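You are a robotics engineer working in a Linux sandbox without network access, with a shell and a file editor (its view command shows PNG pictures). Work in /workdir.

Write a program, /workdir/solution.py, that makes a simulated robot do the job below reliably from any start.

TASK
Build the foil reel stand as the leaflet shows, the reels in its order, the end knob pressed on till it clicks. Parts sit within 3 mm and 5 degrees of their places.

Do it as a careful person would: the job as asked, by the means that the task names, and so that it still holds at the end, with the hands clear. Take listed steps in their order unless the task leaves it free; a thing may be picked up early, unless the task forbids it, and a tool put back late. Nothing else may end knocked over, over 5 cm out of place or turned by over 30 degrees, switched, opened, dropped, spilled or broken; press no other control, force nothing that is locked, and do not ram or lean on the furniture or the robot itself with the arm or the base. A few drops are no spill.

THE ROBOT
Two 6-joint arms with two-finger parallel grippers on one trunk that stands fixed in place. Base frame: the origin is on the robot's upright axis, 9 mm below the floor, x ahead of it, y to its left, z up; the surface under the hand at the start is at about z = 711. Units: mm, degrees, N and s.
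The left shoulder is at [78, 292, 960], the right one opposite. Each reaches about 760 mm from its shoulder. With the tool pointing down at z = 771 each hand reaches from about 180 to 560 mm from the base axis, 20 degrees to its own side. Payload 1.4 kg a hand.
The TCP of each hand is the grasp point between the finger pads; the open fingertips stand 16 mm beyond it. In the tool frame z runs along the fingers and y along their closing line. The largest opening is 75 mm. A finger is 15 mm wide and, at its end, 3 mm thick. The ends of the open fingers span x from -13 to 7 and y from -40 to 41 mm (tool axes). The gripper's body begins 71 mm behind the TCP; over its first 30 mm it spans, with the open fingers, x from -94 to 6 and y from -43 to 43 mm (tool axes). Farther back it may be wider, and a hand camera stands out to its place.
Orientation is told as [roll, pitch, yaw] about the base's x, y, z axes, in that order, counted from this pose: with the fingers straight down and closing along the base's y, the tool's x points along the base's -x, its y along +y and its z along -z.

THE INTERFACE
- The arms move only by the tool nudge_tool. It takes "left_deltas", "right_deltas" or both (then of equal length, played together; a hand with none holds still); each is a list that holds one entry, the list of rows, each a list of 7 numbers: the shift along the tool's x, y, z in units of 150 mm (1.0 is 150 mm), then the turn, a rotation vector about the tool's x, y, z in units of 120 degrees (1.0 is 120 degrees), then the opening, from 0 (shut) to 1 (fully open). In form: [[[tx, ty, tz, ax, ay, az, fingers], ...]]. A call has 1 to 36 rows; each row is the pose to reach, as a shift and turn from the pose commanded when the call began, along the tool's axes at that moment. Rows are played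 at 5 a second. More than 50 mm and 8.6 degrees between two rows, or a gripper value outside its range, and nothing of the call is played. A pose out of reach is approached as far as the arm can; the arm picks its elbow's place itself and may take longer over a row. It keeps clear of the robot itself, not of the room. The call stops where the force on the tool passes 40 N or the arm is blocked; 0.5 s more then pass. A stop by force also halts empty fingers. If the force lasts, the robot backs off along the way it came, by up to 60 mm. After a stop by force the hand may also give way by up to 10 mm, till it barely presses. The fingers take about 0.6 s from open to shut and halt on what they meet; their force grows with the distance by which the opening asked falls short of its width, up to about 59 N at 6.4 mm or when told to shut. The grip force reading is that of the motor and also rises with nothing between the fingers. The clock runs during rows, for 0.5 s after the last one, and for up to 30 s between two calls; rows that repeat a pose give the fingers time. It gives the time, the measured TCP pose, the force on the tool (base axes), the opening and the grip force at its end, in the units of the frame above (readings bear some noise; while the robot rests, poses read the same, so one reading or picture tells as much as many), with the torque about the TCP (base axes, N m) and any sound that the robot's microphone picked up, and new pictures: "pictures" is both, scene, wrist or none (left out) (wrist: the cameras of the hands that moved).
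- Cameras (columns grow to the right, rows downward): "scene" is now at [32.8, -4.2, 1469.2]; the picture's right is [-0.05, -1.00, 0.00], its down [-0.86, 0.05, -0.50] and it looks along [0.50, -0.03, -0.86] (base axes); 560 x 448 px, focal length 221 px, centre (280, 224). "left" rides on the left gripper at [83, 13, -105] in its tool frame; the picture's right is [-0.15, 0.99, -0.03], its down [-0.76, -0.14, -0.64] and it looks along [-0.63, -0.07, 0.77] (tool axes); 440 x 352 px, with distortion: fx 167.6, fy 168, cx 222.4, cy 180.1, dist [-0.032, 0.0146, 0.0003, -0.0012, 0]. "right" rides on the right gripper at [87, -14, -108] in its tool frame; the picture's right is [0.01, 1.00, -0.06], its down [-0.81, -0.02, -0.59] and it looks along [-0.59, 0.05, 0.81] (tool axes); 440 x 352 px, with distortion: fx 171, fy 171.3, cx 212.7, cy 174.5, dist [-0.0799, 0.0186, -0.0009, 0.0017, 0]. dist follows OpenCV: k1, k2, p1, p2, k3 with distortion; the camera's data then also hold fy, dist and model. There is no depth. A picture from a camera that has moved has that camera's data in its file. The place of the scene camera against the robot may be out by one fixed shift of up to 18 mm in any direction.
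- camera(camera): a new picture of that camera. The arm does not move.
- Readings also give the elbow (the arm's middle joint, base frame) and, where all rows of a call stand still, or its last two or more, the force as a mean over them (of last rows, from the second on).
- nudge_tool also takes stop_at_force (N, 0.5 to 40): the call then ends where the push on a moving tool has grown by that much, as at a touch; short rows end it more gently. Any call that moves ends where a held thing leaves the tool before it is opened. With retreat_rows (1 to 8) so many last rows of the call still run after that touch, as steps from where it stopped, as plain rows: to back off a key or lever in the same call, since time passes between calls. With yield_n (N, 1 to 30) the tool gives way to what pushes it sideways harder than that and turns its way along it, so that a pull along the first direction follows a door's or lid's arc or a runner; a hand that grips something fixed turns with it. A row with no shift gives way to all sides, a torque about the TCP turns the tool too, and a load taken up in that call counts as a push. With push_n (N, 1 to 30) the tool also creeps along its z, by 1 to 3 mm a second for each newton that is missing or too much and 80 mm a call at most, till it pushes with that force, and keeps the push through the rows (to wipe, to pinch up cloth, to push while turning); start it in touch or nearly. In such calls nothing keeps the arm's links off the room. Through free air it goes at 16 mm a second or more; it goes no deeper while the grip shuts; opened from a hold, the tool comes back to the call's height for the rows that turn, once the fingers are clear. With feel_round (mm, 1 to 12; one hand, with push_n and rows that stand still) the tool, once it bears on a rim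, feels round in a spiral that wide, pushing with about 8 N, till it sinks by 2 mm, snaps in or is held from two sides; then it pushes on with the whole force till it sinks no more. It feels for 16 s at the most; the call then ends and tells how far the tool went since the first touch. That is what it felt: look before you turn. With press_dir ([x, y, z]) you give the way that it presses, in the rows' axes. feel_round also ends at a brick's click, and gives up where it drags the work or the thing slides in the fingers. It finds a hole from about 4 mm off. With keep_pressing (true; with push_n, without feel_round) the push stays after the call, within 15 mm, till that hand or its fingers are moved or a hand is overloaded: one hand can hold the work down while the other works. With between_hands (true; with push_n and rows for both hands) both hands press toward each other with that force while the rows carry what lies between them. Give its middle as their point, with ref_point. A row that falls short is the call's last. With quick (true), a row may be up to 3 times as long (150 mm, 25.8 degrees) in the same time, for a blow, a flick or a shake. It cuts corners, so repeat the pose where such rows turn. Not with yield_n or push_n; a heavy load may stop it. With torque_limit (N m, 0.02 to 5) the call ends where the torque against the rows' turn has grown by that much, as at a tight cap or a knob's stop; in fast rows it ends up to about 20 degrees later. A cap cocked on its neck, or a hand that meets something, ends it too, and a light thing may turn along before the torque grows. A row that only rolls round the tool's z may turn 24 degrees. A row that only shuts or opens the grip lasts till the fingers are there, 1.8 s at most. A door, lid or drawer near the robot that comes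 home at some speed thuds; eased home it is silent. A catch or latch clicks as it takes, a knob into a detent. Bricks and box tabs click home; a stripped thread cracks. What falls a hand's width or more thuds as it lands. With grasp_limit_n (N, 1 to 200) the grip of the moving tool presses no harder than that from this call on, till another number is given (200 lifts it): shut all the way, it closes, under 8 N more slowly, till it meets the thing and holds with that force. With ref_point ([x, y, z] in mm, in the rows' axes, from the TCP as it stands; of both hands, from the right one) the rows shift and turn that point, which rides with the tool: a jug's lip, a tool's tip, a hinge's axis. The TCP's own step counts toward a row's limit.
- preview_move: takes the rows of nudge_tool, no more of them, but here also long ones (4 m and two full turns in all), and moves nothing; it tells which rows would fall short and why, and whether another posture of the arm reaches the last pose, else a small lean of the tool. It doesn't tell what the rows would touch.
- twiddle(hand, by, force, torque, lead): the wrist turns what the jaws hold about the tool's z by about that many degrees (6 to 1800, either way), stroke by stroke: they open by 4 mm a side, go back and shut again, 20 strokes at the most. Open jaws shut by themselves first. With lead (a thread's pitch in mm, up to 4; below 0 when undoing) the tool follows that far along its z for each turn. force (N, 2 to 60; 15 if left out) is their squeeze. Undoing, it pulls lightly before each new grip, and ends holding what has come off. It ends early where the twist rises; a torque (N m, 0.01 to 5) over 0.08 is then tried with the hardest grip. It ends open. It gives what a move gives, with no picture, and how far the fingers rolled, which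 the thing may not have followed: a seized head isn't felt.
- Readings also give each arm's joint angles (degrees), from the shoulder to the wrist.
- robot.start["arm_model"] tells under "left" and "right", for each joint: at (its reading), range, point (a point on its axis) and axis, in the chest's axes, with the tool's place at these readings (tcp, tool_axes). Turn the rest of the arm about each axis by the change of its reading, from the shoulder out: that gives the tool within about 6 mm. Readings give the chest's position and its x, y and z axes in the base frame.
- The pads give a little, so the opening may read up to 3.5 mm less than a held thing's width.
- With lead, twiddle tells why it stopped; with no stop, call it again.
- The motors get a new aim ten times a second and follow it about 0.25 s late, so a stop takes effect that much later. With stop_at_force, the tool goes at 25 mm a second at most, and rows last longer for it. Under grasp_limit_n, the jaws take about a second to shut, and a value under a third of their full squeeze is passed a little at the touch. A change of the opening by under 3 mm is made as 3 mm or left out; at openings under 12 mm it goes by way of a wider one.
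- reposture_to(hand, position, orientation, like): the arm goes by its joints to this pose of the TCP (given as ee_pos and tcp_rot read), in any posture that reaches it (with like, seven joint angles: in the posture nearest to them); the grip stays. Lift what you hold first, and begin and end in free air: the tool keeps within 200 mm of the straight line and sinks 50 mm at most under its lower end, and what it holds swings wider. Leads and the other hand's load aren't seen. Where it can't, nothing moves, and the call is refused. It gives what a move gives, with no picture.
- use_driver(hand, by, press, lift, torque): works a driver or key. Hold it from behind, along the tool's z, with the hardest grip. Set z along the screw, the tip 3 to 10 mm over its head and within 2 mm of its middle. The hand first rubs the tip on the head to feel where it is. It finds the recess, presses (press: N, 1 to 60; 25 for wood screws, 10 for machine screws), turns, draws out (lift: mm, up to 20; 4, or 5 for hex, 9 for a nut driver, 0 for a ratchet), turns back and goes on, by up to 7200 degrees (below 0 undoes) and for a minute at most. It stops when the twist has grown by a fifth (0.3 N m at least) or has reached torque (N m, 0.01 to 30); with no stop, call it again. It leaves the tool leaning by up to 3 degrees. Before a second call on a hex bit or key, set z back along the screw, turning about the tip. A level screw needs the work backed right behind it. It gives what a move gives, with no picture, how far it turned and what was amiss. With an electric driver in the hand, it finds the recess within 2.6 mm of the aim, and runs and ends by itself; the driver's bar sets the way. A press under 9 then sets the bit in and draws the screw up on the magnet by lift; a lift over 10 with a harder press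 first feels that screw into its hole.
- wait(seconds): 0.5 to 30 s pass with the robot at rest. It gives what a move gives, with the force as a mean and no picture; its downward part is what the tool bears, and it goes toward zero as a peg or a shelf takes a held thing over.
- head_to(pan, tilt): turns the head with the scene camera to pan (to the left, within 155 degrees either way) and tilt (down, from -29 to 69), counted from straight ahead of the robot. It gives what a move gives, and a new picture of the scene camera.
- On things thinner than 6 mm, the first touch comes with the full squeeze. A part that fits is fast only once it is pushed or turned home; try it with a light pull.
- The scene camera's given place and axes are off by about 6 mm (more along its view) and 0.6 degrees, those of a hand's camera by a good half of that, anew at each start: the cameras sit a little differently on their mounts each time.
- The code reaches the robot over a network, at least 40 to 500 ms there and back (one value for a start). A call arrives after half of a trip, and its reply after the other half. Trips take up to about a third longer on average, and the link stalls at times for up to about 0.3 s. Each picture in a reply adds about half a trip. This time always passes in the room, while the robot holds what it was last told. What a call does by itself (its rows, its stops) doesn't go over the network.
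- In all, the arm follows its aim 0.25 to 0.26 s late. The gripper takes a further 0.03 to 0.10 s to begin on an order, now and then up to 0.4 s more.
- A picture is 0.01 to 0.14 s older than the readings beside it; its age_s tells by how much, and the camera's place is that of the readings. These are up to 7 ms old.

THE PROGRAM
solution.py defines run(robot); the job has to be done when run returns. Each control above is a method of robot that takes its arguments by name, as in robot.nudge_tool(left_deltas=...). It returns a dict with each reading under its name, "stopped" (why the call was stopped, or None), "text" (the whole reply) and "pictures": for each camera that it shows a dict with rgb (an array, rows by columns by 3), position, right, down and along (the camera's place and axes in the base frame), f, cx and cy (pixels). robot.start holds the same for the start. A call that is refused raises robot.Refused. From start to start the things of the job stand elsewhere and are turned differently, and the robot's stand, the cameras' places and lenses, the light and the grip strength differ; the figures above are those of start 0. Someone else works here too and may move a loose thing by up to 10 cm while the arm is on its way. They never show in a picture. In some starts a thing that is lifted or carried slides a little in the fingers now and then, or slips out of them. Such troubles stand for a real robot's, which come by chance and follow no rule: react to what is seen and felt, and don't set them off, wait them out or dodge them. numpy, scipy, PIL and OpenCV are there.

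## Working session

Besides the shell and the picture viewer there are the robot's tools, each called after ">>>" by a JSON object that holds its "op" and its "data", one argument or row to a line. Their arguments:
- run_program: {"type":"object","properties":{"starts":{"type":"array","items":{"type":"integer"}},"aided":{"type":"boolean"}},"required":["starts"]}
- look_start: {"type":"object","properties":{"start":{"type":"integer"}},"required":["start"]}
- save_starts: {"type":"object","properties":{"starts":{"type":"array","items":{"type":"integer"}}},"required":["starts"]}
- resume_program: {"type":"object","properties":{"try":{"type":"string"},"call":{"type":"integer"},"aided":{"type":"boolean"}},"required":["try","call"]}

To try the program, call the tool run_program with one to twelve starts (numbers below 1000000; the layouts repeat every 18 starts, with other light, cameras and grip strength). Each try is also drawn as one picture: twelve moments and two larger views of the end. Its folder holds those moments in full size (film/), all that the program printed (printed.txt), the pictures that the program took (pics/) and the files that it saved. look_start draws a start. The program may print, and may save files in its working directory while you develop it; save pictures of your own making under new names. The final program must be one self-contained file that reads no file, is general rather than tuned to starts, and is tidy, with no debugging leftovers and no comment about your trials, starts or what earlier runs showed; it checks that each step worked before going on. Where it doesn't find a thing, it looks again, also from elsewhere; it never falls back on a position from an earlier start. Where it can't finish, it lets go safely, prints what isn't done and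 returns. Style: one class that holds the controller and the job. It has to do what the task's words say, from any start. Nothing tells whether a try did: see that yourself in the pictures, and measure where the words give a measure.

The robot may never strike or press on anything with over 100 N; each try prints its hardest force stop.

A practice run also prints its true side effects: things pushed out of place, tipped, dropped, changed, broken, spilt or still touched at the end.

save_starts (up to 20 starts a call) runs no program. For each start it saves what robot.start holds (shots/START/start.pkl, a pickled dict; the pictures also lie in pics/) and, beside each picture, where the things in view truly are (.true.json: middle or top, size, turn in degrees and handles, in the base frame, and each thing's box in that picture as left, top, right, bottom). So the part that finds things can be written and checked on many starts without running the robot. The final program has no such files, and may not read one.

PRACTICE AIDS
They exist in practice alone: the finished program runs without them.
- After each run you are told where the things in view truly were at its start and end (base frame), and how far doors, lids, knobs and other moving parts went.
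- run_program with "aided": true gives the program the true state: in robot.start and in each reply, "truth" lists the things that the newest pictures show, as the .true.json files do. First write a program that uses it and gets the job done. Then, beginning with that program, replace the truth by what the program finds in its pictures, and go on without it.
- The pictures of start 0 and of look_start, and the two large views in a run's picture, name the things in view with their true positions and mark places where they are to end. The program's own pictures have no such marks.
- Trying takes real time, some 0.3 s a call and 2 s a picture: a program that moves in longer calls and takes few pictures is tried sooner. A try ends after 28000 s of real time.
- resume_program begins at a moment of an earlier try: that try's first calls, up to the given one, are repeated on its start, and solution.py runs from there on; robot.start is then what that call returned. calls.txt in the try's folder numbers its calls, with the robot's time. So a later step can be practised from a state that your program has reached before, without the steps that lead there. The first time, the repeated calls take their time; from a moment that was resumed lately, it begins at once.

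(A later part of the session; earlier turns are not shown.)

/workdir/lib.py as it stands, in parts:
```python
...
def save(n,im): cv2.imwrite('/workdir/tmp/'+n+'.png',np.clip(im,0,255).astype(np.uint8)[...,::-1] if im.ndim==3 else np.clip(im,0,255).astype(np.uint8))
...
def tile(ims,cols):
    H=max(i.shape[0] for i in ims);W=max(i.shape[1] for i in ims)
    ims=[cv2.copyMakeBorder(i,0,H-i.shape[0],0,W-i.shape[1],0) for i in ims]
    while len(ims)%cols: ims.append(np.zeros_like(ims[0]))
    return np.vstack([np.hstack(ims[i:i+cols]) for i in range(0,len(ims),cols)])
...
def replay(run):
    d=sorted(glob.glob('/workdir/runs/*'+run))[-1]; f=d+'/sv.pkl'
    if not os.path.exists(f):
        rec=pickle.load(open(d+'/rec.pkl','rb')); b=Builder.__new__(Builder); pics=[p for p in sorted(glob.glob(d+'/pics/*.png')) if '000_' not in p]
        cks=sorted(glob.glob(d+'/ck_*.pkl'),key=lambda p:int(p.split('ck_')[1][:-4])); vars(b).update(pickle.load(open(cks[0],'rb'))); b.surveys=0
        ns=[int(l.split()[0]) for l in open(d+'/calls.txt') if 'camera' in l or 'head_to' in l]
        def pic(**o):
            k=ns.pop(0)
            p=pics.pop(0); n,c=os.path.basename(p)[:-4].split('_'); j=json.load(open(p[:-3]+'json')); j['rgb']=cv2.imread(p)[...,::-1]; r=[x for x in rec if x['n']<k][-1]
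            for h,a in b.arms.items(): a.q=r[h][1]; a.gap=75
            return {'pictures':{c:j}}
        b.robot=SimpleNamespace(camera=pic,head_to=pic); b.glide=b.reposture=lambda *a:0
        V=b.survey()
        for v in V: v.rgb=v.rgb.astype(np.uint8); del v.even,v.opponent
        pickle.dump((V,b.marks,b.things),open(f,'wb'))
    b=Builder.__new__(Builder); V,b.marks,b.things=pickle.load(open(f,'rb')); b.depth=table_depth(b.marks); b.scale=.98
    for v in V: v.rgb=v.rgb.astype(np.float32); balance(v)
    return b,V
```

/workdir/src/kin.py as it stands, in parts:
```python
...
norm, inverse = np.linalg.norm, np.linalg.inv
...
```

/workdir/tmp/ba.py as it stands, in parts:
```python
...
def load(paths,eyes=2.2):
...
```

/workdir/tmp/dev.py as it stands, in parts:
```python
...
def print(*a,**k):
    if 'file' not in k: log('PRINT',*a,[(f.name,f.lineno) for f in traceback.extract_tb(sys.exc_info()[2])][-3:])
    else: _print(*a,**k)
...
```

```bash
cd /workdir && cat > judge.py <<'EOF'
# lines: start, then x y z of base, cheek, cheek, 4 reels (as listed), spindle, bar, knob; then the base's yaw
import sys,glob,json,numpy as np
def scale(s):
    for f in glob.glob(f'/workdir/shots/{s%18}/pics/*.true.json'):
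        d=json.load(open(f))
        for t in (d if isinstance(d,list) else d['things']):
            if 'base' in t['name']: return max(t['size'])/210
W=np.array([(-73.5,0,60),(73.5,0,60),(-48,0,54),(-16,0,54),(16,0,54),(48,0,54),(4.5,0,55.5),(0,0,107),(-95.6,0,55.5)])
for l in sys.stdin:
    v=[float(x) for x in l.replace(',',' ').split()]
    if not v: continue
    s=scale(int(v[0])); P=np.reshape(v[1:31],(10,3)); a=np.radians(v[31]); R=np.array([[np.cos(a),-np.sin(a),0],[np.sin(a),np.cos(a),0],[0,0,1]])
    E=(P[1:]-P[0])@R+[0,0,15*s]-s*W; n=np.linalg.norm(E,axis=1)
    print(int(v[0]),'%.3f'%s,'along',*['%.1f'%e for e in E[:,0]],'| 3D',*['%.1f'%e for e in n],'OK' if n.max()<3 else 'BAD')
EOF
python3 judge.py <<'EOF'
195 477 -37 719 500 30 762 454 -102 762 492 6 756 482 -22 756 472 -51 756 462 -79 756 475 -41 758 477 -37 807 506 50 758 -110
196 474 -118 720 486 -46 764 461 -189 764 482 -72 758 476 -103 758 471 -133 758 466 -165 758 473 -123 760 473 -118 811 490 -25 760 -100
197 426 -31 707 423 40 750 428 -100 750 424 15 744 425 -16 744 426 -46 744 427 -76 744 425 -35 745 427 -29 795 422 61 745 -88
198 486 -39 726 511 29 770 461 -106 770 502 5 764 492 -24 764 481 -52 764 470 -83 764 484 -43 765 486 -39 816 519 49 765 -110
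199 363 -300 725 372 -232 768 355 -367 768 368 -256 761 365 -284 761 361 -314 761 357 -343 761 362 -304 763 362 -299 812 374 -211 763 -97
200 495 1 710 495 73 754 496 -70 754 495 49 747 495 17 747 495 -14 747 495 -45 747 495 -3 749 495 1 800 494 95 749 -90
201 473 118 716 497 186 760 449 52 760 489 162 754 479 133 754 468 105 754 457 75 754 472 114 756 473 119 807 505 207 756 -110
202 429 -119 722 441 -47 767 416 -190 767 437 -72 760 431 -104 760 426 -134 760 421 -165 760 428 -124 762 430 -120 813 444 -26 762 -100
203 522 -73 713 545 -7 755 499 -138 755 537 -31 749 526 -59 749 517 -86 749 507 -116 749 520 -77 751 522 -73 800 552 13 751 -109
204 499 -78 709 534 -17 752 463 -139 752 522 -38 746 506 -65 746 490 -91 746 475 -117 746 496 -82 747 498 -79 797 544 1 747 -120
205 509 113 716 535 179 759 484 48 759 526 156 753 514 127 753 504 100 753 492 71 753 507 108 755 509 112 805 542 198 755 -112
206 525 -100 721 512 -29 765 536 -169 765 516 -53 758 521 -84 758 527 -114 758 532 -145 758 525 -104 760 523 -100 810 508 -8 760 -80
EOF
```

```text
195 0.957 along -0.5 -1.4 0.4 -0.5 -0.4 -1.3 0.1 0.0 -0.2 | 3D 1.4 1.5 0.8 0.7 0.6 1.4 0.6 0.1 2.5 OK
196 0.995 along 0.2 -1.0 1.1 0.8 -0.6 -0.1 0.6 0.2 0.8 | 3D 1.1 1.3 1.4 1.3 1.1 0.9 0.7 1.1 0.9 OK
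197 0.957 along -0.7 -1.3 -0.1 0.3 -0.3 -0.9 -0.3 -2.0 -0.6 | 3D 0.9 1.4 0.5 0.6 0.7 1.1 1.4 2.2 1.2 OK
198 0.986 along 0.0 -0.9 0.5 -0.4 -1.8 -0.5 0.0 0.0 0.3 | 3D 0.4 1.2 0.7 0.8 1.9 0.7 1.1 0.7 1.3 OK
199 0.938 along 0.4 -1.5 0.7 -1.1 -0.9 -1.6 -0.1 -0.9 0.0 | 3D 1.1 1.7 1.0 1.3 1.1 1.9 0.5 1.6 0.1 OK
200 0.976 along -0.2 -0.8 -1.1 -0.4 -0.6 -0.9 -0.4 0.0 -0.7 | 3D 0.3 1.3 1.6 1.1 1.2 1.4 0.7 0.2 1.3 OK
201 0.986 along 0.3 -2.2 0.5 -0.4 -1.8 -1.4 -0.3 -0.9 -0.3 | 3D 0.9 2.3 0.7 0.8 1.9 1.5 0.5 1.0 0.5 OK
202 0.990 along -0.2 -0.6 -0.1 0.7 -0.6 -0.9 0.6 0.8 0.5 | 3D 0.8 0.9 0.7 1.2 0.9 1.1 0.7 1.4 1.5 OK
203 0.952 along 0.1 -1.1 1.1 0.7 -1.3 -0.2 0.1 0.0 -0.0 | 3D 0.9 1.5 1.7 1.5 1.8 1.2 0.8 0.6 0.7 OK
204 0.962 along 0.4 0.1 0.0 0.6 0.4 -0.4 0.6 1.4 1.0 | 3D 0.5 0.7 0.5 0.9 1.4 1.4 1.3 1.5 1.5 OK
205 0.967 along 0.1 -1.4 0.2 0.6 -1.5 -1.1 1.0 0.9 1.2 | 3D 0.8 1.9 0.8 1.1 1.7 1.3 1.0 1.0 1.8 OK
206 0.967 along -1.1 -1.2 -1.4 -1.0 -1.3 -0.9 -0.4 -0.3 -1.1 | 3D 1.3 1.7 1.8 1.7 1.6 1.4 0.8 2.0 1.4 OK
```

View /workdir/runs/059_start199/film.png

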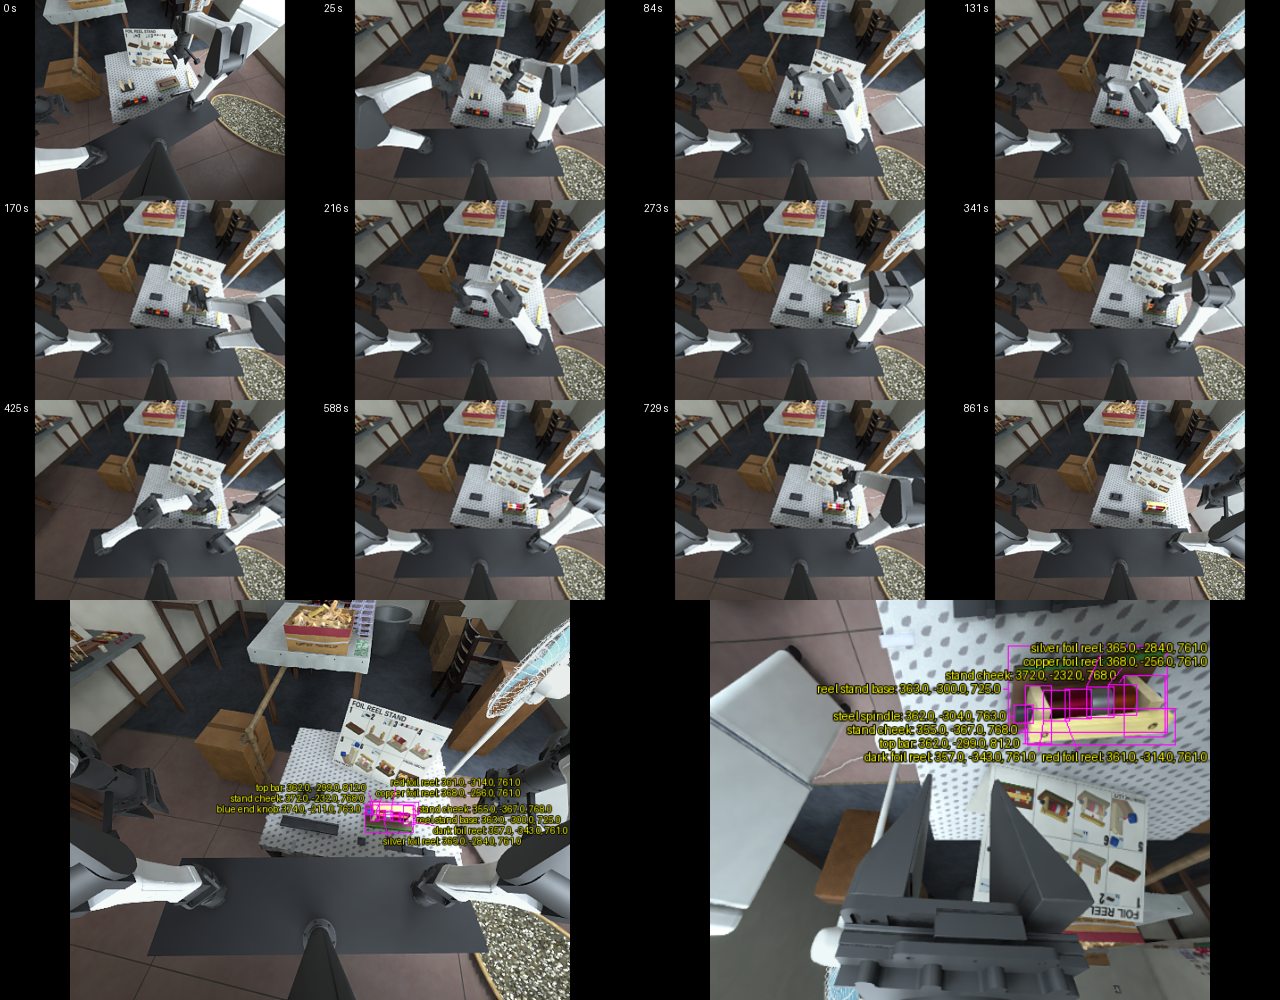

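```bash
cd /workdir && ls runs/059_start201/pics | grep png | tr '\n' ' ' | cut -c1-1500; echo; tail -45 runs/059_start201/calls.txt | tr '\n' ';' | cut -c1-1500; cat runs/059_start201/pics/$(ls runs/059_start201/pics | grep json | sed -n 17p) | head -c 700
```

```text
000_left.png 000_right.png 000_scene.png 005_scene.png 008_left.png 009_right.png 012_left.png 013_right.png 015_left.png 016_right.png 019_left.png 020_right.png 022_left.png 023_right.png 026_left.png 027_right.png 033_left.png 036_left.png 049_left.png 054_left.png 057_left.png 066_left.png 078_left.png 081_left.png 087_left.png 099_left.png 102_left.png 108_left.png 116_left.png 118_left.png 121_left.png 129_left.png 139_left.png 141_left.png 147_left.png 156_left.png 160_left.png 162_left.png 164_left.png 174_left.png 181_left.png 183_left.png 187_right.png 201_left.png 214_left.png 217_right.png 225_right.png 227_left.png 231_left.png 266_left.png 272_right.png 276_left.png 283_right.png 287_left.png 312_left.png 316_left.png 318_left.png 340_left.png 354_left.png 370_left.png 382_left.png 384_left.png 393_left.png 397_right.png 399_scene.png 401_right.png 403_right.png 409_right.png 422_right.png 

333 717.7 s nudge_tool;334 718.9 s nudge_tool;335 721.8 s nudge_tool;336 726.4 s nudge_tool;337 727.2 s nudge_tool;338 727.4 s camera;339 732.2 s nudge_tool;340 732.3 s camera;341 735.4 s nudge_tool;342 736.7 s nudge_tool;343 738.7 s nudge_tool;344 740.0 s nudge_tool;345 741.2 s nudge_tool;346 742.4 s nudge_tool;347 745.3 s nudge_tool;348 749.6 s nudge_tool;349 749.7 s camera;350 754.7 s nudge_tool;351 759.0 s nudge_tool;352 759.1 s camera;353 763.6 s nudge_tool;354 763.7 s camera;355 769.3 s nudge_tool;356 769.5 s camera;357 776.0 s nudge_tool;358 776.2 s camera;359 778.8 s nudge_tool;360 780.1 s nudge_tool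;361 782.1 s nudge_tool;362 784.4 s nudge_tool;363 792.1 s nudge_tool;364 792.3 s camera;365 794.6 s nudge_tool;366 795.9 s nudge_tool;367 797.2 s nudge_tool;368 798.5 s nudge_tool;369 799.7 s nudge_tool;370 800.9 s nudge_tool;371 802.2 s nudge_tool;372 804.6 s nudge_tool;373 805.8 s nudge_tool;374 807.0 s nudge_tool;375 809.5 s nudge_tool;376 809.6 s camera;377 815.2 s nudge_tool;
{"position": [549.1, 57.4, 813.4], "right": [-0.2929, 0.8988, -0.3262], "down": [-0.1356, 0.2986, 0.9447], "along": [0.9464, 0.3209, 0.0345], "f": 204.9, "cx": 230.9, "cy": 170.6, "fy": 206.3, "dist": [-0.049, 0.0031, -0.0001, -0.0001, 0], "model": "radial", "age_s": 0.03}
```

```bash
cd /workdir && cat > leafs.py <<'EOF'
from lib import *
ims=[]
for d in sorted(glob.glob('runs/'+sys.argv[1]+'_*')):
    F=sorted(glob.glob(d+'/pics/*.png')); sc=[k for k,f in enumerate(F) if 'scene' in f and k>=3]
    k=3
    while k+13 in sc: k+=13
    im=cv2.imread(F[k+13])[::-1,::-1,::-1]; im=np.ascontiguousarray(im); cv2.putText(im,d[-3:],(3,16),0,.6,(255,0,0),2); ims.append(im)
save('a',tile(ims,4))
EOF
./py leafs.py 059; cp tmp/a.png tmp/leafs.png; cat > tmp/t201.py <<'EOF'
from lib import *
ims=[np.ascontiguousarray(cv2.imread(f'runs/059_start201/pics/{n}.png')[...,::-1]) for n in '005_scene 399_scene 397_right 403_right'.split()]
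save('a',tile(ims,2))
EOF
./py tmp/t201.py
```

```text
(no output)
```

View /workdir/tmp/leafs.png

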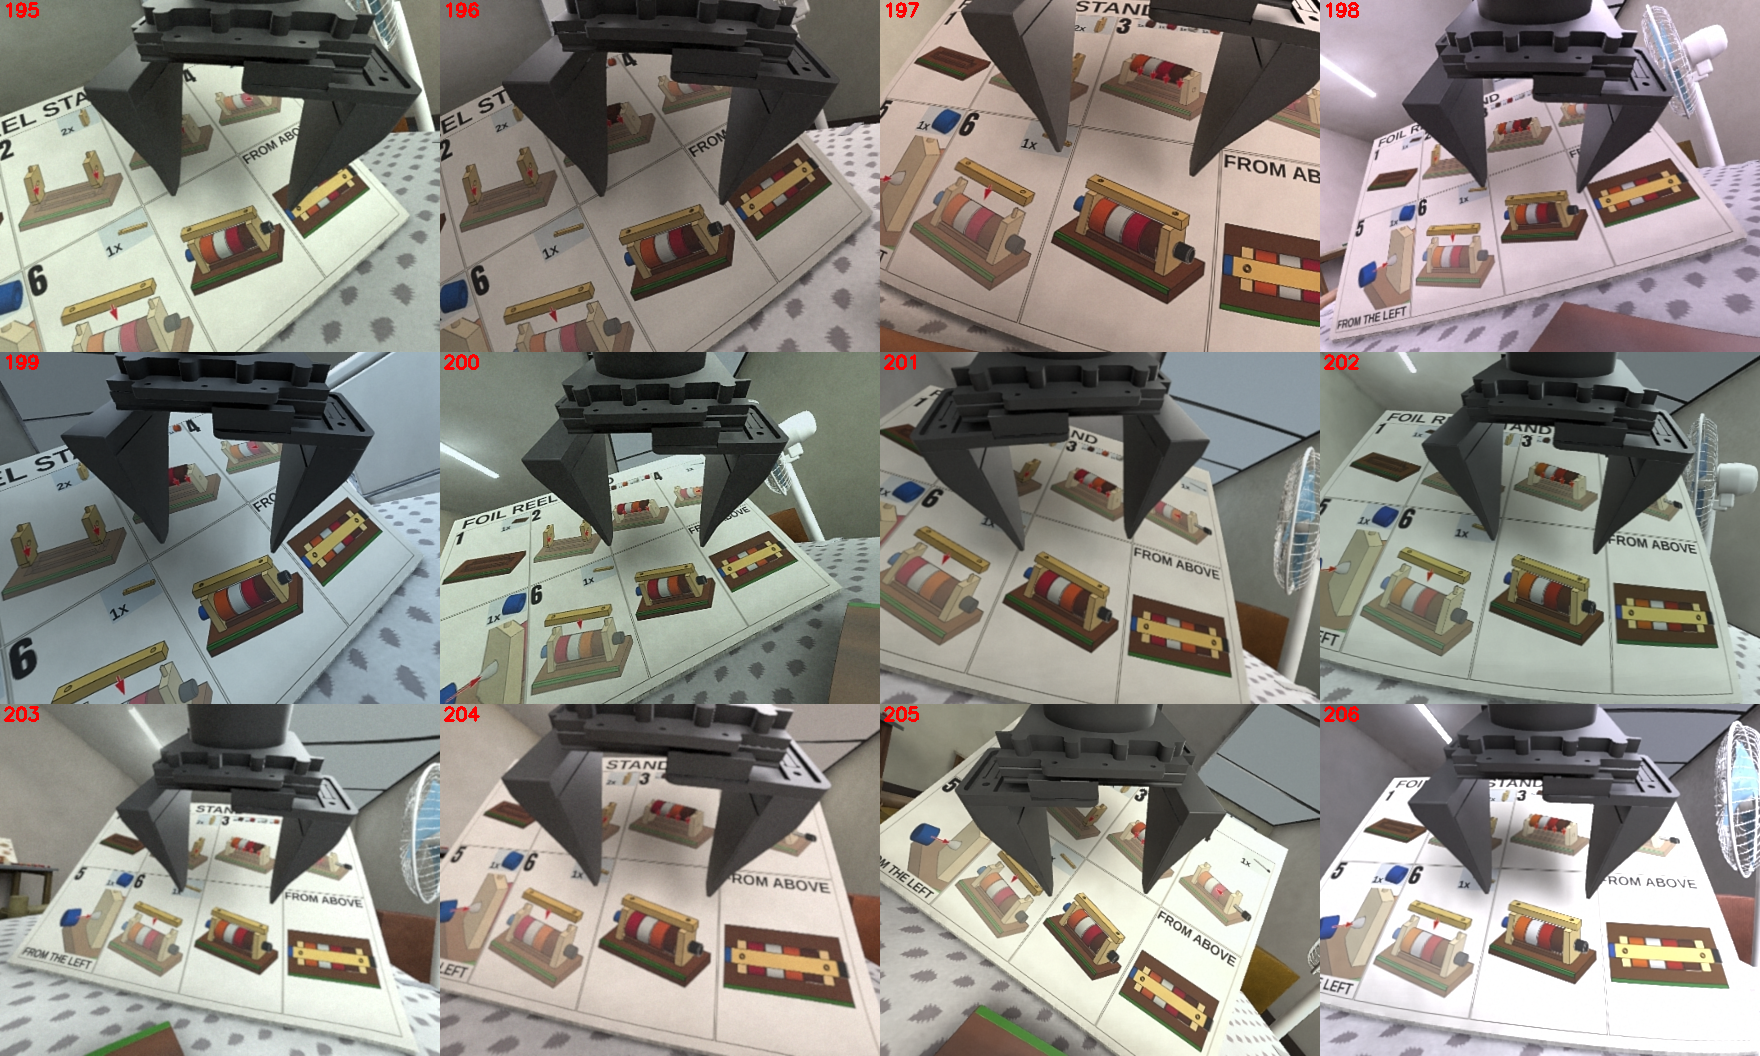

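View /workdir/tmp/a.png

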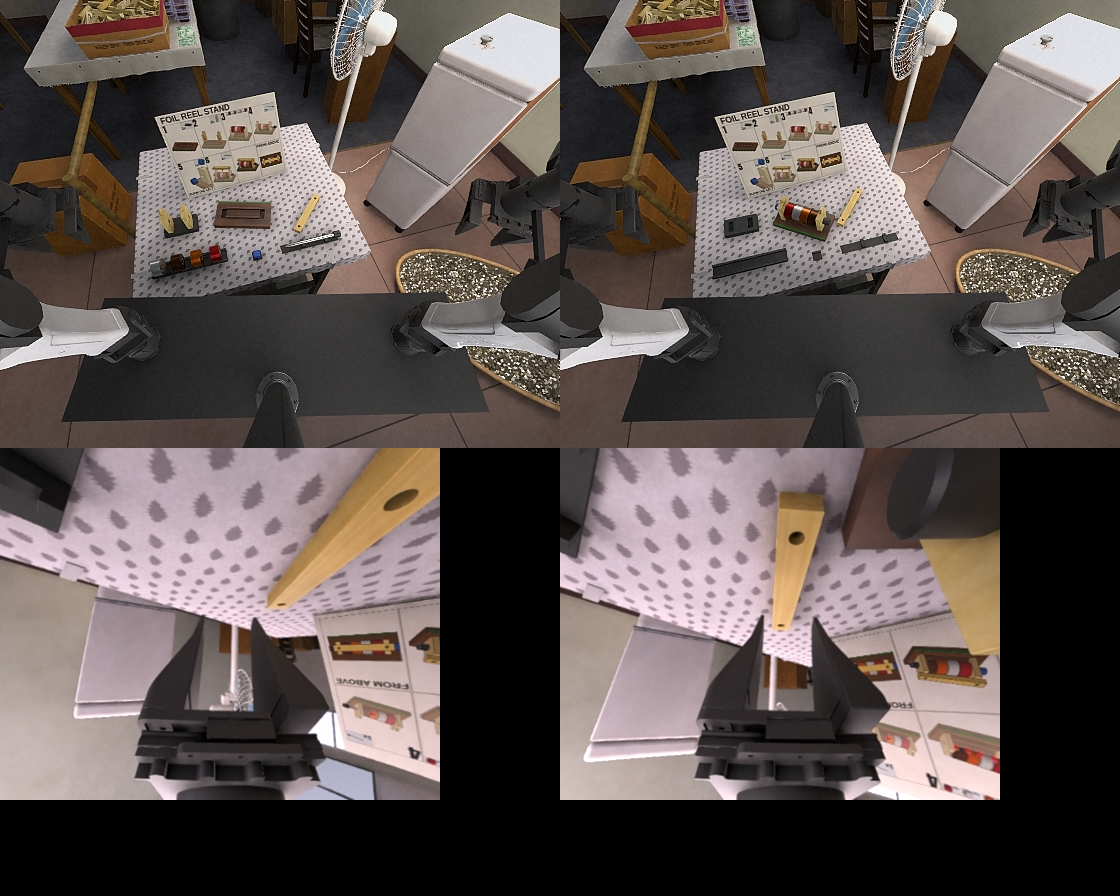

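>>> {"op": "run_program", "data": {
  "starts": [207,208,209,210,211,212,213,214,215,216,217,218]
}}

```text
start 207: the program ran to its end; ended at 838 s after 389 calls; force stops 0; side effects: none; picture: runs/060_start207/film.png
truly, at the start (base frame, mm): reel stand base middle [523.0, 20.0, 726.0], turned -75.0 degrees; stand cheek middle [494.0, 269.0, 771.0], turned -85.0 degrees; stand cheek middle [501.0, 199.0, 771.0], turned -85.0 degrees; copper foil reel middle [348.0, 169.0, 745.0], turned 75.0 degrees; silver foil reel middle [336.0, 292.0, 745.0], turned 104.0 degrees; red foil reel middle [354.0, 107.0, 745.0], turned 73.0 degrees; dark foil reel middle [342.0, 230.0, 745.0], turned 73.0 degrees; steel spindle middle [356.0, -230.0, 732.0], turned -174.0 degrees; top bar middle [581.0, -261.0, 720.0], turned -65.0 degrees; blue end knob middle [337.0, -27.0, 728.0], turned 175.0 degrees; leaflet middle [763.0, 16.0, 850.0], turned -80.0 degrees
truly, at the end (base frame, mm): reel stand base middle [487.0, 13.0, 726.0], turned -101.0 degrees; stand cheek middle [500.0, 84.0, 771.0], turned -101.0 degrees; stand cheek middle [473.0, -58.0, 771.0], turned -101.0 degrees; copper foil reel middle [495.0, 58.0, 764.0], turned 169.0 degrees; silver foil reel middle [489.0, 28.0, 764.0], turned -11.0 degrees; red foil reel middle [484.0, -2.0, 764.0], turned 169.0 degrees; dark foil reel middle [478.0, -34.0, 764.0], turned 169.0 degrees; steel spindle middle [485.0, 8.0, 766.0], turned -11.0 degrees; top bar middle [488.0, 12.0, 817.0], turned 79.0 degrees; blue end knob middle [504.0, 106.0, 766.0], turned 169.0 degrees

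start 208: the program ran to its end; ended at 1088 s after 531 calls; force stops 0; side effects: none; picture: runs/060_start208/film.png
truly, at the start (base frame, mm): reel stand base middle [610.0, -89.0, 716.0], turned 98.0 degrees; stand cheek middle [584.0, 259.0, 758.0], turned -85.0 degrees; stand cheek middle [589.0, 195.0, 758.0], turned -85.0 degrees; copper foil reel middle [437.0, 163.0, 734.0], turned 165.0 degrees; silver foil reel middle [426.0, 287.0, 734.0], turned 164.0 degrees; red foil reel middle [442.0, 101.0, 734.0], turned 79.0 degrees; dark foil reel middle [431.0, 225.0, 734.0], turned 165.0 degrees; steel spindle middle [441.0, -235.0, 721.0], turned 4.0 degrees; top bar middle [508.0, -253.0, 710.0], turned 98.0 degrees; blue end knob middle [423.0, -33.0, 718.0], turned -85.0 degrees
truly, at the end (base frame, mm): reel stand base middle [549.0, 55.0, 716.0], turned -91.0 degrees; stand cheek middle [551.0, 123.0, 758.0], turned -91.0 degrees; stand cheek middle [548.0, -13.0, 758.0], turned -91.0 degrees; copper foil reel middle [550.0, 102.0, 752.0], turned -1.0 degrees; silver foil reel middle [549.0, 70.0, 752.0], turned -1.0 degrees; red foil reel middle [549.0, 40.0, 752.0], turned -1.0 degrees; dark foil reel middle [548.0, 12.0, 752.0], turned -1.0 degrees; steel spindle middle [549.0, 51.0, 753.0], turned 179.0 degrees; top bar middle [548.0, 55.0, 801.0], turned 89.0 degrees; blue end knob middle [551.0, 143.0, 753.0], turned 178.0 degrees

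start 209: the program ran to its end; ended at 732 s after 328 calls; force stops 0; side effects: none; picture: runs/060_start209/film.png
truly, at the start (base frame, mm): reel stand base middle [478.0, 157.0, 719.0], turned -85.0 degrees; stand cheek middle [433.0, 365.0, 764.0], turned -76.0 degrees; stand cheek middle [450.0, 297.0, 764.0], turned -76.0 degrees; red foil reel middle [318.0, 185.0, 738.0], turned 174.0 degrees; silver foil reel middle [274.0, 366.0, 738.0], turned 108.0 degrees; copper foil reel middle [303.0, 245.0, 738.0], turned 174.0 degrees; dark foil reel middle [288.0, 305.0, 738.0], turned -92.0 degrees; steel spindle middle [368.0, -149.0, 725.0], turned 13.0 degrees; top bar middle [523.0, -82.0, 713.0], turned -39.0 degrees; blue end knob middle [320.0, 50.0, 721.0], turned 104.0 degrees
truly, at the end (base frame, mm): reel stand base middle [477.0, 158.0, 719.0], turned -85.0 degrees; stand cheek middle [470.0, 232.0, 764.0], turned -85.0 degrees; stand cheek middle [482.0, 86.0, 764.0], turned -85.0 degrees; red foil reel middle [472.0, 207.0, 757.0], turned 5.0 degrees; silver foil reel middle [475.0, 176.0, 757.0], turned 5.0 degrees; copper foil reel middle [477.0, 143.0, 757.0], turned 5.0 degrees; dark foil reel middle [480.0, 112.0, 757.0], turned 5.0 degrees; steel spindle middle [476.0, 154.0, 759.0], turned -175.0 degrees; top bar middle [475.0, 160.0, 811.0], turned -85.0 degrees; blue end knob middle [468.0, 253.0, 759.0], turned -175.0 degrees
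Trouble: the cheek can't be made out in the fingers
Trouble: the bar is not where it was

start 210: the program ran to its end; ended at 831 s after 377 calls; force stops 0; side effects: none; picture: runs/060_start210/film.png
truly, at the start (base frame, mm): reel stand base middle [468.0, -243.0, 721.0], turned -16.0 degrees; stand cheek middle [552.0, 30.0, 766.0], turned -100.0 degrees; stand cheek middle [540.0, -39.0, 766.0], turned -100.0 degrees; red foil reel middle [374.0, -90.0, 741.0], turned 81.0 degrees; silver foil reel middle [405.0, 93.0, 741.0], turned -11.0 degrees; copper foil reel middle [385.0, -29.0, 741.0], turned 81.0 degrees; dark foil reel middle [395.0, 32.0, 741.0], turned 81.0 degrees; steel spindle middle [289.0, -417.0, 727.0], turned -10.0 degrees; top bar middle [409.0, -510.0, 715.0], turned -162.0 degrees; blue end knob middle [323.0, -215.0, 724.0], turned 80.0 degrees; leaflet middle [709.0, -374.0, 848.0], turned -101.0 degrees
truly, at the end (base frame, mm): reel stand base middle [422.0, -281.0, 721.0], turned -100.0 degrees; stand cheek middle [435.0, -209.0, 766.0], turned -100.0 degrees; stand cheek middle [409.0, -352.0, 766.0], turned -100.0 degrees; red foil reel middle [430.0, -235.0, 760.0], turned 169.0 degrees; silver foil reel middle [425.0, -265.0, 760.0], turned -11.0 degrees; copper foil reel middle [419.0, -296.0, 760.0], turned -11.0 degrees; dark foil reel middle [413.0, -327.0, 760.0], turned -11.0 degrees; steel spindle middle [421.0, -285.0, 761.0], turned -11.0 degrees; top bar middle [421.0, -279.0, 813.0], turned -101.0 degrees; blue end knob middle [439.0, -188.0, 761.0], turned 169.0 degrees

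start 211: the program ran to its end; ended at 992 s after 416 calls; force stops 0; side effects: none; picture: runs/060_start211/film.png
truly, at the start (base frame, mm): reel stand base middle [571.0, -132.0, 726.0], turned -11.0 degrees; stand cheek middle [576.0, 202.0, 770.0], turned -87.0 degrees; stand cheek middle [580.0, 133.0, 770.0], turned -87.0 degrees; red foil reel middle [429.0, 47.0, 745.0], turned 102.0 degrees; silver foil reel middle [420.0, 233.0, 745.0], turned 90.0 degrees; copper foil reel middle [426.0, 109.0, 745.0], turned 102.0 degrees; dark foil reel middle [423.0, 171.0, 745.0], turned 102.0 degrees; steel spindle middle [415.0, -290.0, 732.0], turned -4.0 degrees; top bar middle [345.0, -189.0, 720.0], turned 85.0 degrees; blue end knob middle [405.0, -86.0, 728.0], turned 93.0 degrees
truly, at the end (base frame, mm): reel stand base middle [526.0, -31.0, 726.0], turned -99.0 degrees; stand cheek middle [537.0, 41.0, 770.0], turned -99.0 degrees; stand cheek middle [515.0, -101.0, 770.0], turned -99.0 degrees; red foil reel middle [533.0, 17.0, 764.0], turned 171.0 degrees; silver foil reel middle [529.0, -15.0, 764.0], turned -9.0 degrees; copper foil reel middle [524.0, -46.0, 764.0], turned 170.0 degrees; dark foil reel middle [519.0, -77.0, 764.0], turned 171.0 degrees; steel spindle middle [525.0, -35.0, 765.0], turned -19.0 degrees; top bar middle [525.0, -31.0, 816.0], turned 81.0 degrees; blue end knob middle [541.0, 62.0, 765.0], turned 171.0 degrees

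start 212: the program ran to its end; ended at 899 s after 435 calls; force stops 0; side effects: none; picture: runs/060_start212/film.png
truly, at the start (base frame, mm): reel stand base middle [477.0, -119.0, 713.0], turned -151.0 degrees; stand cheek middle [492.0, 185.0, 757.0], turned -90.0 degrees; stand cheek middle [492.0, 117.0, 757.0], turned -90.0 degrees; red foil reel middle [338.0, 37.0, 732.0], turned -107.0 degrees; silver foil reel middle [337.0, 223.0, 732.0], turned 123.0 degrees; copper foil reel middle [338.0, 99.0, 732.0], turned -107.0 degrees; dark foil reel middle [337.0, 161.0, 732.0], turned -108.0 degrees; steel spindle middle [310.0, -299.0, 719.0], turned -1.0 degrees; top bar middle [472.0, -325.0, 707.0], turned 168.0 degrees; blue end knob middle [309.0, -95.0, 716.0], turned 90.0 degrees
truly, at the end (base frame, mm): reel stand base middle [443.0, -71.0, 713.0], turned -99.0 degrees; stand cheek middle [454.0, 0.0, 757.0], turned -99.0 degrees; stand cheek middle [432.0, -142.0, 757.0], turned -99.0 degrees; red foil reel middle [449.0, -25.0, 751.0], turned -9.0 degrees; silver foil reel middle [445.0, -57.0, 751.0], turned -8.0 degrees; copper foil reel middle [441.0, -87.0, 751.0], turned -9.0 degrees; dark foil reel middle [436.0, -118.0, 751.0], turned -8.0 degrees; steel spindle middle [442.0, -76.0, 753.0], turned -11.0 degrees; top bar middle [443.0, -70.0, 803.0], turned -98.0 degrees; blue end knob middle [456.0, 20.0, 753.0], turned -7.0 degrees

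start 213: the program ran to its end; ended at 996 s after 449 calls; force stops 0; side effects: none; picture: runs/060_start213/film.png
truly, at the start (base frame, mm): reel stand base middle [508.0, -110.0, 719.0], turned 56.0 degrees; stand cheek middle [572.0, 170.0, 762.0], turned -104.0 degrees; stand cheek middle [557.0, 105.0, 762.0], turned -104.0 degrees; copper foil reel middle [402.0, 124.0, 738.0], turned -106.0 degrees; silver foil reel middle [431.0, 245.0, 738.0], turned -106.0 degrees; red foil reel middle [387.0, 64.0, 738.0], turned -106.0 degrees; dark foil reel middle [417.0, 185.0, 738.0], turned -106.0 degrees; steel spindle middle [278.0, -255.0, 725.0], turned -15.0 degrees; top bar middle [360.0, -344.0, 714.0], turned -93.0 degrees; blue end knob middle [327.0, -57.0, 721.0], turned -104.0 degrees; leaflet middle [750.0, -144.0, 828.0], turned -91.0 degrees
truly, at the end (base frame, mm): reel stand base middle [477.0, -31.0, 719.0], turned -110.0 degrees; stand cheek middle [501.0, 35.0, 762.0], turned -110.0 degrees; stand cheek middle [453.0, -96.0, 762.0], turned -110.0 degrees; copper foil reel middle [492.0, 11.0, 756.0], turned -20.0 degrees; silver foil reel middle [482.0, -17.0, 756.0], turned -20.0 degrees; red foil reel middle [472.0, -45.0, 756.0], turned 161.0 degrees; dark foil reel middle [461.0, -73.0, 756.0], turned -20.0 degrees; steel spindle middle [475.0, -35.0, 758.0], turned -22.0 degrees; top bar middle [478.0, -30.0, 807.0], turned 70.0 degrees; blue end knob middle [508.0, 54.0, 758.0], turned 160.0 degrees

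start 214: the program ran to its end; ended at 802 s after 342 calls; force stops 0; side effects: none; picture: runs/060_start214/film.png
truly, at the start (base frame, mm): reel stand base middle [484.0, -262.0, 720.0], turned 160.0 degrees; stand cheek middle [558.0, 112.0, 764.0], turned -99.0 degrees; stand cheek middle [547.0, 44.0, 764.0], turned -99.0 degrees; copper foil reel middle [391.0, 51.0, 739.0], turned -109.0 degrees; silver foil reel middle [410.0, 174.0, 739.0], turned 143.0 degrees; red foil reel middle [382.0, -10.0, 739.0], turned -109.0 degrees; dark foil reel middle [401.0, 112.0, 739.0], turned -109.0 degrees; steel spindle middle [301.0, -338.0, 726.0], turned -9.0 degrees; top bar middle [265.0, -217.0, 714.0], turned 80.0 degrees; blue end knob middle [332.0, -136.0, 722.0], turned 81.0 degrees
truly, at the end (base frame, mm): reel stand base middle [475.0, -119.0, 720.0], turned -100.0 degrees; stand cheek middle [487.0, -46.0, 764.0], turned -100.0 degrees; stand cheek middle [462.0, -189.0, 764.0], turned -100.0 degrees; copper foil reel middle [482.0, -71.0, 758.0], turned -10.0 degrees; silver foil reel middle [477.0, -102.0, 758.0], turned 170.0 degrees; red foil reel middle [472.0, -133.0, 758.0], turned -9.0 degrees; dark foil reel middle [467.0, -165.0, 758.0], turned 170.0 degrees; steel spindle middle [473.0, -123.0, 760.0], turned -10.0 degrees; top bar middle [474.0, -118.0, 811.0], turned 80.0 degrees; blue end knob middle [490.0, -25.0, 760.0], turned -9.0 degrees

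start 215: the program ran to its end; ended at 810 s after 402 calls; force stops 0; side effects: none; picture: runs/060_start215/film.png
truly, at the start (base frame, mm): reel stand base middle [499.0, -58.0, 707.0], turned -80.0 degrees; stand cheek middle [466.0, 203.0, 750.0], turned -90.0 degrees; stand cheek middle [468.0, 136.0, 750.0], turned -92.0 degrees; copper foil reel middle [312.0, 118.0, 726.0], turned -114.0 degrees; silver foil reel middle [311.0, 242.0, 726.0], turned 85.0 degrees; red foil reel middle [312.0, 56.0, 726.0], turned -114.0 degrees; dark foil reel middle [311.0, 180.0, 726.0], turned -118.0 degrees; steel spindle middle [285.0, -280.0, 713.0], turned -1.0 degrees; top bar middle [417.0, -330.0, 701.0], turned -16.0 degrees; blue end knob middle [283.0, -77.0, 709.0], turned -90.0 degrees; leaflet middle [692.0, -127.0, 834.0], turned -92.0 degrees
truly, at the end (base frame, mm): reel stand base middle [430.0, -29.0, 707.0], turned -89.0 degrees; stand cheek middle [429.0, 42.0, 750.0], turned -89.0 degrees; stand cheek middle [431.0, -98.0, 750.0], turned -89.0 degrees; copper foil reel middle [429.0, 17.0, 744.0], turned 1.0 degrees; silver foil reel middle [430.0, -13.0, 744.0], turned 1.0 degrees; red foil reel middle [430.0, -44.0, 744.0], turned 1.0 degrees; dark foil reel middle [431.0, -75.0, 744.0], turned -179.0 degrees; steel spindle middle [430.0, -34.0, 745.0], turned -1.0 degrees; top bar middle [429.0, -28.0, 795.0], turned 91.0 degrees; blue end knob middle [428.0, 62.0, 745.0], turned 5.0 degrees

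start 216: the program ran to its end; ended at 1014 s after 422 calls; force stops 0; side effects: none; picture: runs/060_start216/film.png
truly, at the start (base frame, mm): reel stand base middle [538.0, -98.0, 726.0], turned -148.0 degrees; stand cheek middle [590.0, 173.0, 770.0], turned -101.0 degrees; stand cheek middle [577.0, 105.0, 770.0], turned -101.0 degrees; copper foil reel middle [421.0, 119.0, 745.0], turned -68.0 degrees; silver foil reel middle [446.0, 241.0, 745.0], turned 78.0 degrees; red foil reel middle [409.0, 58.0, 745.0], turned -70.0 degrees; dark foil reel middle [434.0, 180.0, 745.0], turned -70.0 degrees; steel spindle middle [314.0, -265.0, 731.0], turned 171.0 degrees; top bar middle [514.0, -317.0, 720.0], turned -2.0 degrees; blue end knob middle [354.0, -65.0, 728.0], turned 79.0 degrees
truly, at the end (base frame, mm): reel stand base middle [488.0, -38.0, 726.0], turned -110.0 degrees; stand cheek middle [512.0, 31.0, 770.0], turned -110.0 degrees; stand cheek middle [463.0, -105.0, 770.0], turned -110.0 degrees; copper foil reel middle [504.0, 8.0, 764.0], turned -19.0 degrees; silver foil reel middle [493.0, -22.0, 764.0], turned -20.0 degrees; red foil reel middle [483.0, -52.0, 764.0], turned 161.0 degrees; dark foil reel middle [472.0, -82.0, 764.0], turned -19.0 degrees; steel spindle middle [486.0, -42.0, 765.0], turned -22.0 degrees; top bar middle [488.0, -36.0, 816.0], turned 70.0 degrees; blue end knob middle [519.0, 51.0, 765.0], turned 161.0 degrees

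start 217: the program ran to its end; ended at 935 s after 400 calls; force stops 0; side effects: none; picture: runs/060_start217/film.png
truly, at the start (base frame, mm): reel stand base middle [360.0, -303.0, 725.0], turned -98.0 degrees; stand cheek middle [494.0, 63.0, 768.0], turned -101.0 degrees; stand cheek middle [482.0, -1.0, 768.0], turned -101.0 degrees; copper foil reel middle [326.0, 10.0, 744.0], turned 141.0 degrees; silver foil reel middle [350.0, 132.0, 744.0], turned -116.0 degrees; red foil reel middle [315.0, -51.0, 744.0], turned 77.0 degrees; dark foil reel middle [338.0, 71.0, 744.0], turned 141.0 degrees; steel spindle middle [222.0, -374.0, 731.0], turned -12.0 degrees; top bar middle [318.0, -507.0, 720.0], turned 155.0 degrees; blue end knob middle [260.0, -175.0, 727.0], turned -101.0 degrees; leaflet middle [670.0, -303.0, 846.0], turned -119.0 degrees
truly, at the end (base frame, mm): reel stand base middle [361.0, -302.0, 725.0], turned -99.0 degrees; stand cheek middle [370.0, -234.0, 768.0], turned -98.0 degrees; stand cheek middle [351.0, -369.0, 768.0], turned -99.0 degrees; copper foil reel middle [368.0, -257.0, 761.0], turned -8.0 degrees; silver foil reel middle [363.0, -287.0, 761.0], turned 172.0 degrees; red foil reel middle [359.0, -315.0, 761.0], turned -8.0 degrees; dark foil reel middle [355.0, -345.0, 761.0], turned 171.0 degrees; steel spindle middle [360.0, -306.0, 763.0], turned -10.0 degrees; top bar middle [360.0, -301.0, 812.0], turned -98.0 degrees; blue end knob middle [374.0, -213.0, 763.0], turned 172.0 degrees
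Trouble: the red is not where it was

start 218: the program ran to its end; ended at 806 s after 379 calls; force stops 0; side effects: none; picture: runs/060_start218/film.png
truly, at the start (base frame, mm): reel stand base middle [575.0, -166.0, 710.0], turned 42.0 degrees; stand cheek middle [485.0, 249.0, 754.0], turned -76.0 degrees; stand cheek middle [501.0, 183.0, 754.0], turned -76.0 degrees; red foil reel middle [369.0, 70.0, 729.0], turned -88.0 degrees; silver foil reel middle [325.0, 251.0, 729.0], turned -99.0 degrees; copper foil reel middle [354.0, 130.0, 729.0], turned -88.0 degrees; dark foil reel middle [339.0, 190.0, 729.0], turned -88.0 degrees; steel spindle middle [418.0, -263.0, 716.0], turned -166.0 degrees; top bar middle [324.0, -92.0, 704.0], turned 114.0 degrees; blue end knob middle [370.0, -65.0, 712.0], turned 104.0 degrees
truly, at the end (base frame, mm): reel stand base middle [495.0, 3.0, 710.0], turned -90.0 degrees; stand cheek middle [495.0, 75.0, 754.0], turned -90.0 degrees; stand cheek middle [495.0, -68.0, 754.0], turned -90.0 degrees; red foil reel middle [495.0, 50.0, 747.0], turned 0.0 degrees; silver foil reel middle [495.0, 19.0, 747.0], turned 0.0 degrees; copper foil reel middle [495.0, -12.0, 747.0], turned 0.0 degrees; dark foil reel middle [495.0, -43.0, 747.0], turned -180.0 degrees; steel spindle middle [495.0, -1.0, 749.0], turned -179.0 degrees; top bar middle [495.0, 4.0, 800.0], turned 90.0 degrees; blue end knob middle [495.0, 96.0, 749.0], turned 179.0 degrees
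```

```bash
cd /workdir && python3 judge.py <<'EOF'
207 487 13 726 500 84 771 473 -58 771 495 58 764 489 28 764 484 -2 764 478 -34 764 485 8 766 488 12 817 504 106 766 -101
208 549 55 716 551 123 758 548 -13 758 550 102 752 549 70 752 549 40 752 548 12 752 549 51 753 548 55 801 551 143 753 -91
209 477 158 719 470 232 764 482 86 764 472 207 757 475 176 757 477 143 757 480 112 757 476 154 759 475 160 811 468 253 759 -85
210 422 -281 721 435 -209 766 409 -352 766 430 -235 760 425 -265 760 419 -296 760 413 -327 760 421 -285 761 421 -279 813 439 -188 761 -100
211 526 -31 726 537 41 770 515 -101 770 533 17 764 529 -15 764 524 -46 764 519 -77 764 525 -35 765 525 -31 816 541 62 765 -99
212 443 -71 713 454 0 757 432 -142 757 449 -25 751 445 -57 751 441 -87 751 436 -118 751 442 -76 753 443 -70 803 456 20 753 -99
213 477 -31 719 501 35 762 453 -96 762 492 11 756 482 -17 756 472 -45 756 461 -73 756 475 -35 758 478 -30 807 508 54 758 -110
214 475 -119 720 487 -46 764 462 -189 764 482 -71 758 477 -102 758 472 -133 758 467 -165 758 473 -123 760 474 -118 811 490 -25 760 -100
215 430 -29 707 429 42 750 431 -98 750 429 17 744 430 -13 744 430 -44 744 431 -75 744 430 -34 745 429 -28 795 428 62 745 -89
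216 488 -38 726 512 31 770 463 -105 770 504 8 764 493 -22 764 483 -52 764 472 -82 764 486 -42 765 488 -36 816 519 51 765 -110
217 361 -302 725 370 -234 768 351 -369 768 368 -257 761 363 -287 761 359 -315 761 355 -345 761 360 -306 763 360 -301 812 374 -213 763 -99
218 495 3 710 495 75 754 495 -68 754 495 50 747 495 19 747 495 -12 747 495 -43 747 495 -1 749 495 4 800 495 96 749 -90
EOF
for s in 209 217; do ls runs/060_start$s/pics | grep png | tr '\n' ' ' | sed 's/.png//g' | cut -c150-1500; echo; done; ls runs/060_start211/pics | grep png | tail -6 | tr '\n' ' '
```

```text
207 0.990 along 0.6 -0.4 1.8 0.7 -0.6 0.3 0.8 0.8 0.2 | 3D 1.1 0.6 2.1 1.3 0.8 0.7 1.3 1.4 1.1 OK
208 0.929 along 0.2 -0.2 -2.4 -0.1 0.1 -1.6 -0.2 0.0 0.7 | 3D 0.9 0.4 2.5 0.4 0.4 1.6 0.6 1.1 1.1 OK
209 0.995 along -1.2 -1.0 -1.5 -2.2 -1.0 -1.7 -0.6 -2.2 -0.3 | 3D 1.3 1.6 1.8 2.4 1.8 2.1 1.5 2.9 0.8 OK
210 0.995 along -0.0 -1.0 1.1 -0.4 -0.6 -0.9 -0.4 -1.8 0.6 | 3D 0.4 1.1 1.1 0.4 0.7 1.3 0.6 2.3 0.9 OK
211 0.981 along -0.7 -1.2 -1.4 -0.6 -0.6 -0.6 -0.3 0.2 -0.4 | 3D 0.8 1.3 1.6 0.8 0.7 0.7 0.9 1.0 0.9 OK
212 0.976 along -0.1 0.1 0.5 1.5 0.5 0.7 0.7 -1.0 1.4 | 3D 0.3 0.3 1.4 1.5 0.7 0.8 0.9 1.0 2.0 OK
213 0.957 along 0.1 -1.1 1.3 0.4 -0.4 -1.0 0.1 -1.3 1.0 | 3D 0.1 1.1 1.4 0.6 0.6 1.3 0.6 1.4 1.1 OK
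214 0.995 along -0.8 -2.0 -0.7 -1.2 -1.6 -1.1 -0.2 -0.8 -0.0 | 3D 1.4 2.2 1.8 1.7 1.9 1.4 1.3 1.5 1.6 OK
215 0.957 along -0.7 -1.3 -0.1 -0.7 -0.3 0.1 0.7 -1.0 0.5 | 3D 0.7 1.4 0.4 0.8 0.5 0.4 1.0 1.4 1.0 OK
216 0.986 along -0.6 -0.9 -1.4 -1.0 -0.9 -0.5 0.0 -1.9 -0.0 | 3D 1.3 1.2 1.6 1.3 1.0 0.7 1.1 2.1 1.6 OK
217 0.938 along 0.4 -1.2 -0.5 -0.1 -1.9 -1.6 -0.1 -0.8 -0.3 | 3D 2.0 1.6 0.8 0.7 1.9 1.9 0.4 1.6 1.1 OK
218 0.976 along -0.2 -0.8 -0.1 -0.4 -0.6 -0.9 -0.4 -1.0 0.3 | 3D 0.3 0.8 1.1 1.1 1.2 1.4 0.7 1.0 0.6 OK
ght 034_left 037_left 046_left 057_left 060_left 068_left 086_left 089_right 092_left 103_left 105_left 111_left 119_left 123_left 125_left 132_left 141_left 143_left 153_left 161_left 165_left 167_left 175_left 182_left 185_left 187_left 200_left 203_right 209_right 211_left 214_left 246_left 252_right 256_left 265_right 270_left 297_left 301_left 303_left 316_left 327_left 336_left 338_left 349_scene 352_right 355_left 362_left 370_left 

ght 034_right 037_right 046_right 064_right 067_left 079_right 082_right 090_right 101_right 103_right 112_right 121_right 125_left 128_right 136_right 146_right 149_right 160_right 172_right 174_right 177_right 179_scene 181_right 183_right 185_right 188_right 190_right 198_right 204_right 206_right 209_right 219_right 231_right 233_right 245_right 247_left 251_left 277_left 284_right 287_left 296_right 301_left 330_left 333_right 335_right 349_right 360_right 369_right 371_right 381_right 383_right 393_right 404_right 406_right 417_right 431_right 433_right 439_right 446_right 

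411_right.png 431_right.png 443_right.png 445_right.png 457_right.png 463_right.png 
```

```bash
cd /workdir && cat > tmp/t201.py <<'EOF'
from lib import *
ims=[]
for s,n in [(209,'086_left'),(209,'089_right'),(209,'338_left'),(209,'355_left'),(217,'177_right'),(217,'181_right'),(217,'188_right'),(217,'190_right')]:
    im=np.ascontiguousarray(cv2.imread(f'runs/060_start{s}/pics/{n}.png')[::-1,::-1,::-1]); cv2.putText(im,f'{s} {n}',(3,16),0,.6,(255,0,0),2); ims.append(im)
save('a',tile(ims,4))
EOF
./py tmp/t201.py; tail -26 runs/060_start209/calls.txt | tr '\n' ';'
```

```text
303 675.5 s nudge_tool;304 676.3 s reposture_to;305 679.1 s nudge_tool;306 684.4 s nudge_tool;307 684.6 s camera;308 686.1 s reposture_to;309 690.4 s nudge_tool;310 690.5 s camera;311 695.6 s nudge_tool;312 701.3 s nudge_tool;313 701.5 s camera;314 704.0 s nudge_tool;315 705.3 s nudge_tool;316 706.5 s nudge_tool;317 708.6 s nudge_tool;318 710.8 s nudge_tool;319 716.1 s nudge_tool;320 716.3 s camera;321 718.6 s nudge_tool;322 719.9 s nudge_tool;323 722.4 s nudge_tool;324 723.5 s nudge_tool;325 724.7 s nudge_tool;326 727.2 s nudge_tool;327 727.3 s camera;328 732.4 s nudge_tool;
```

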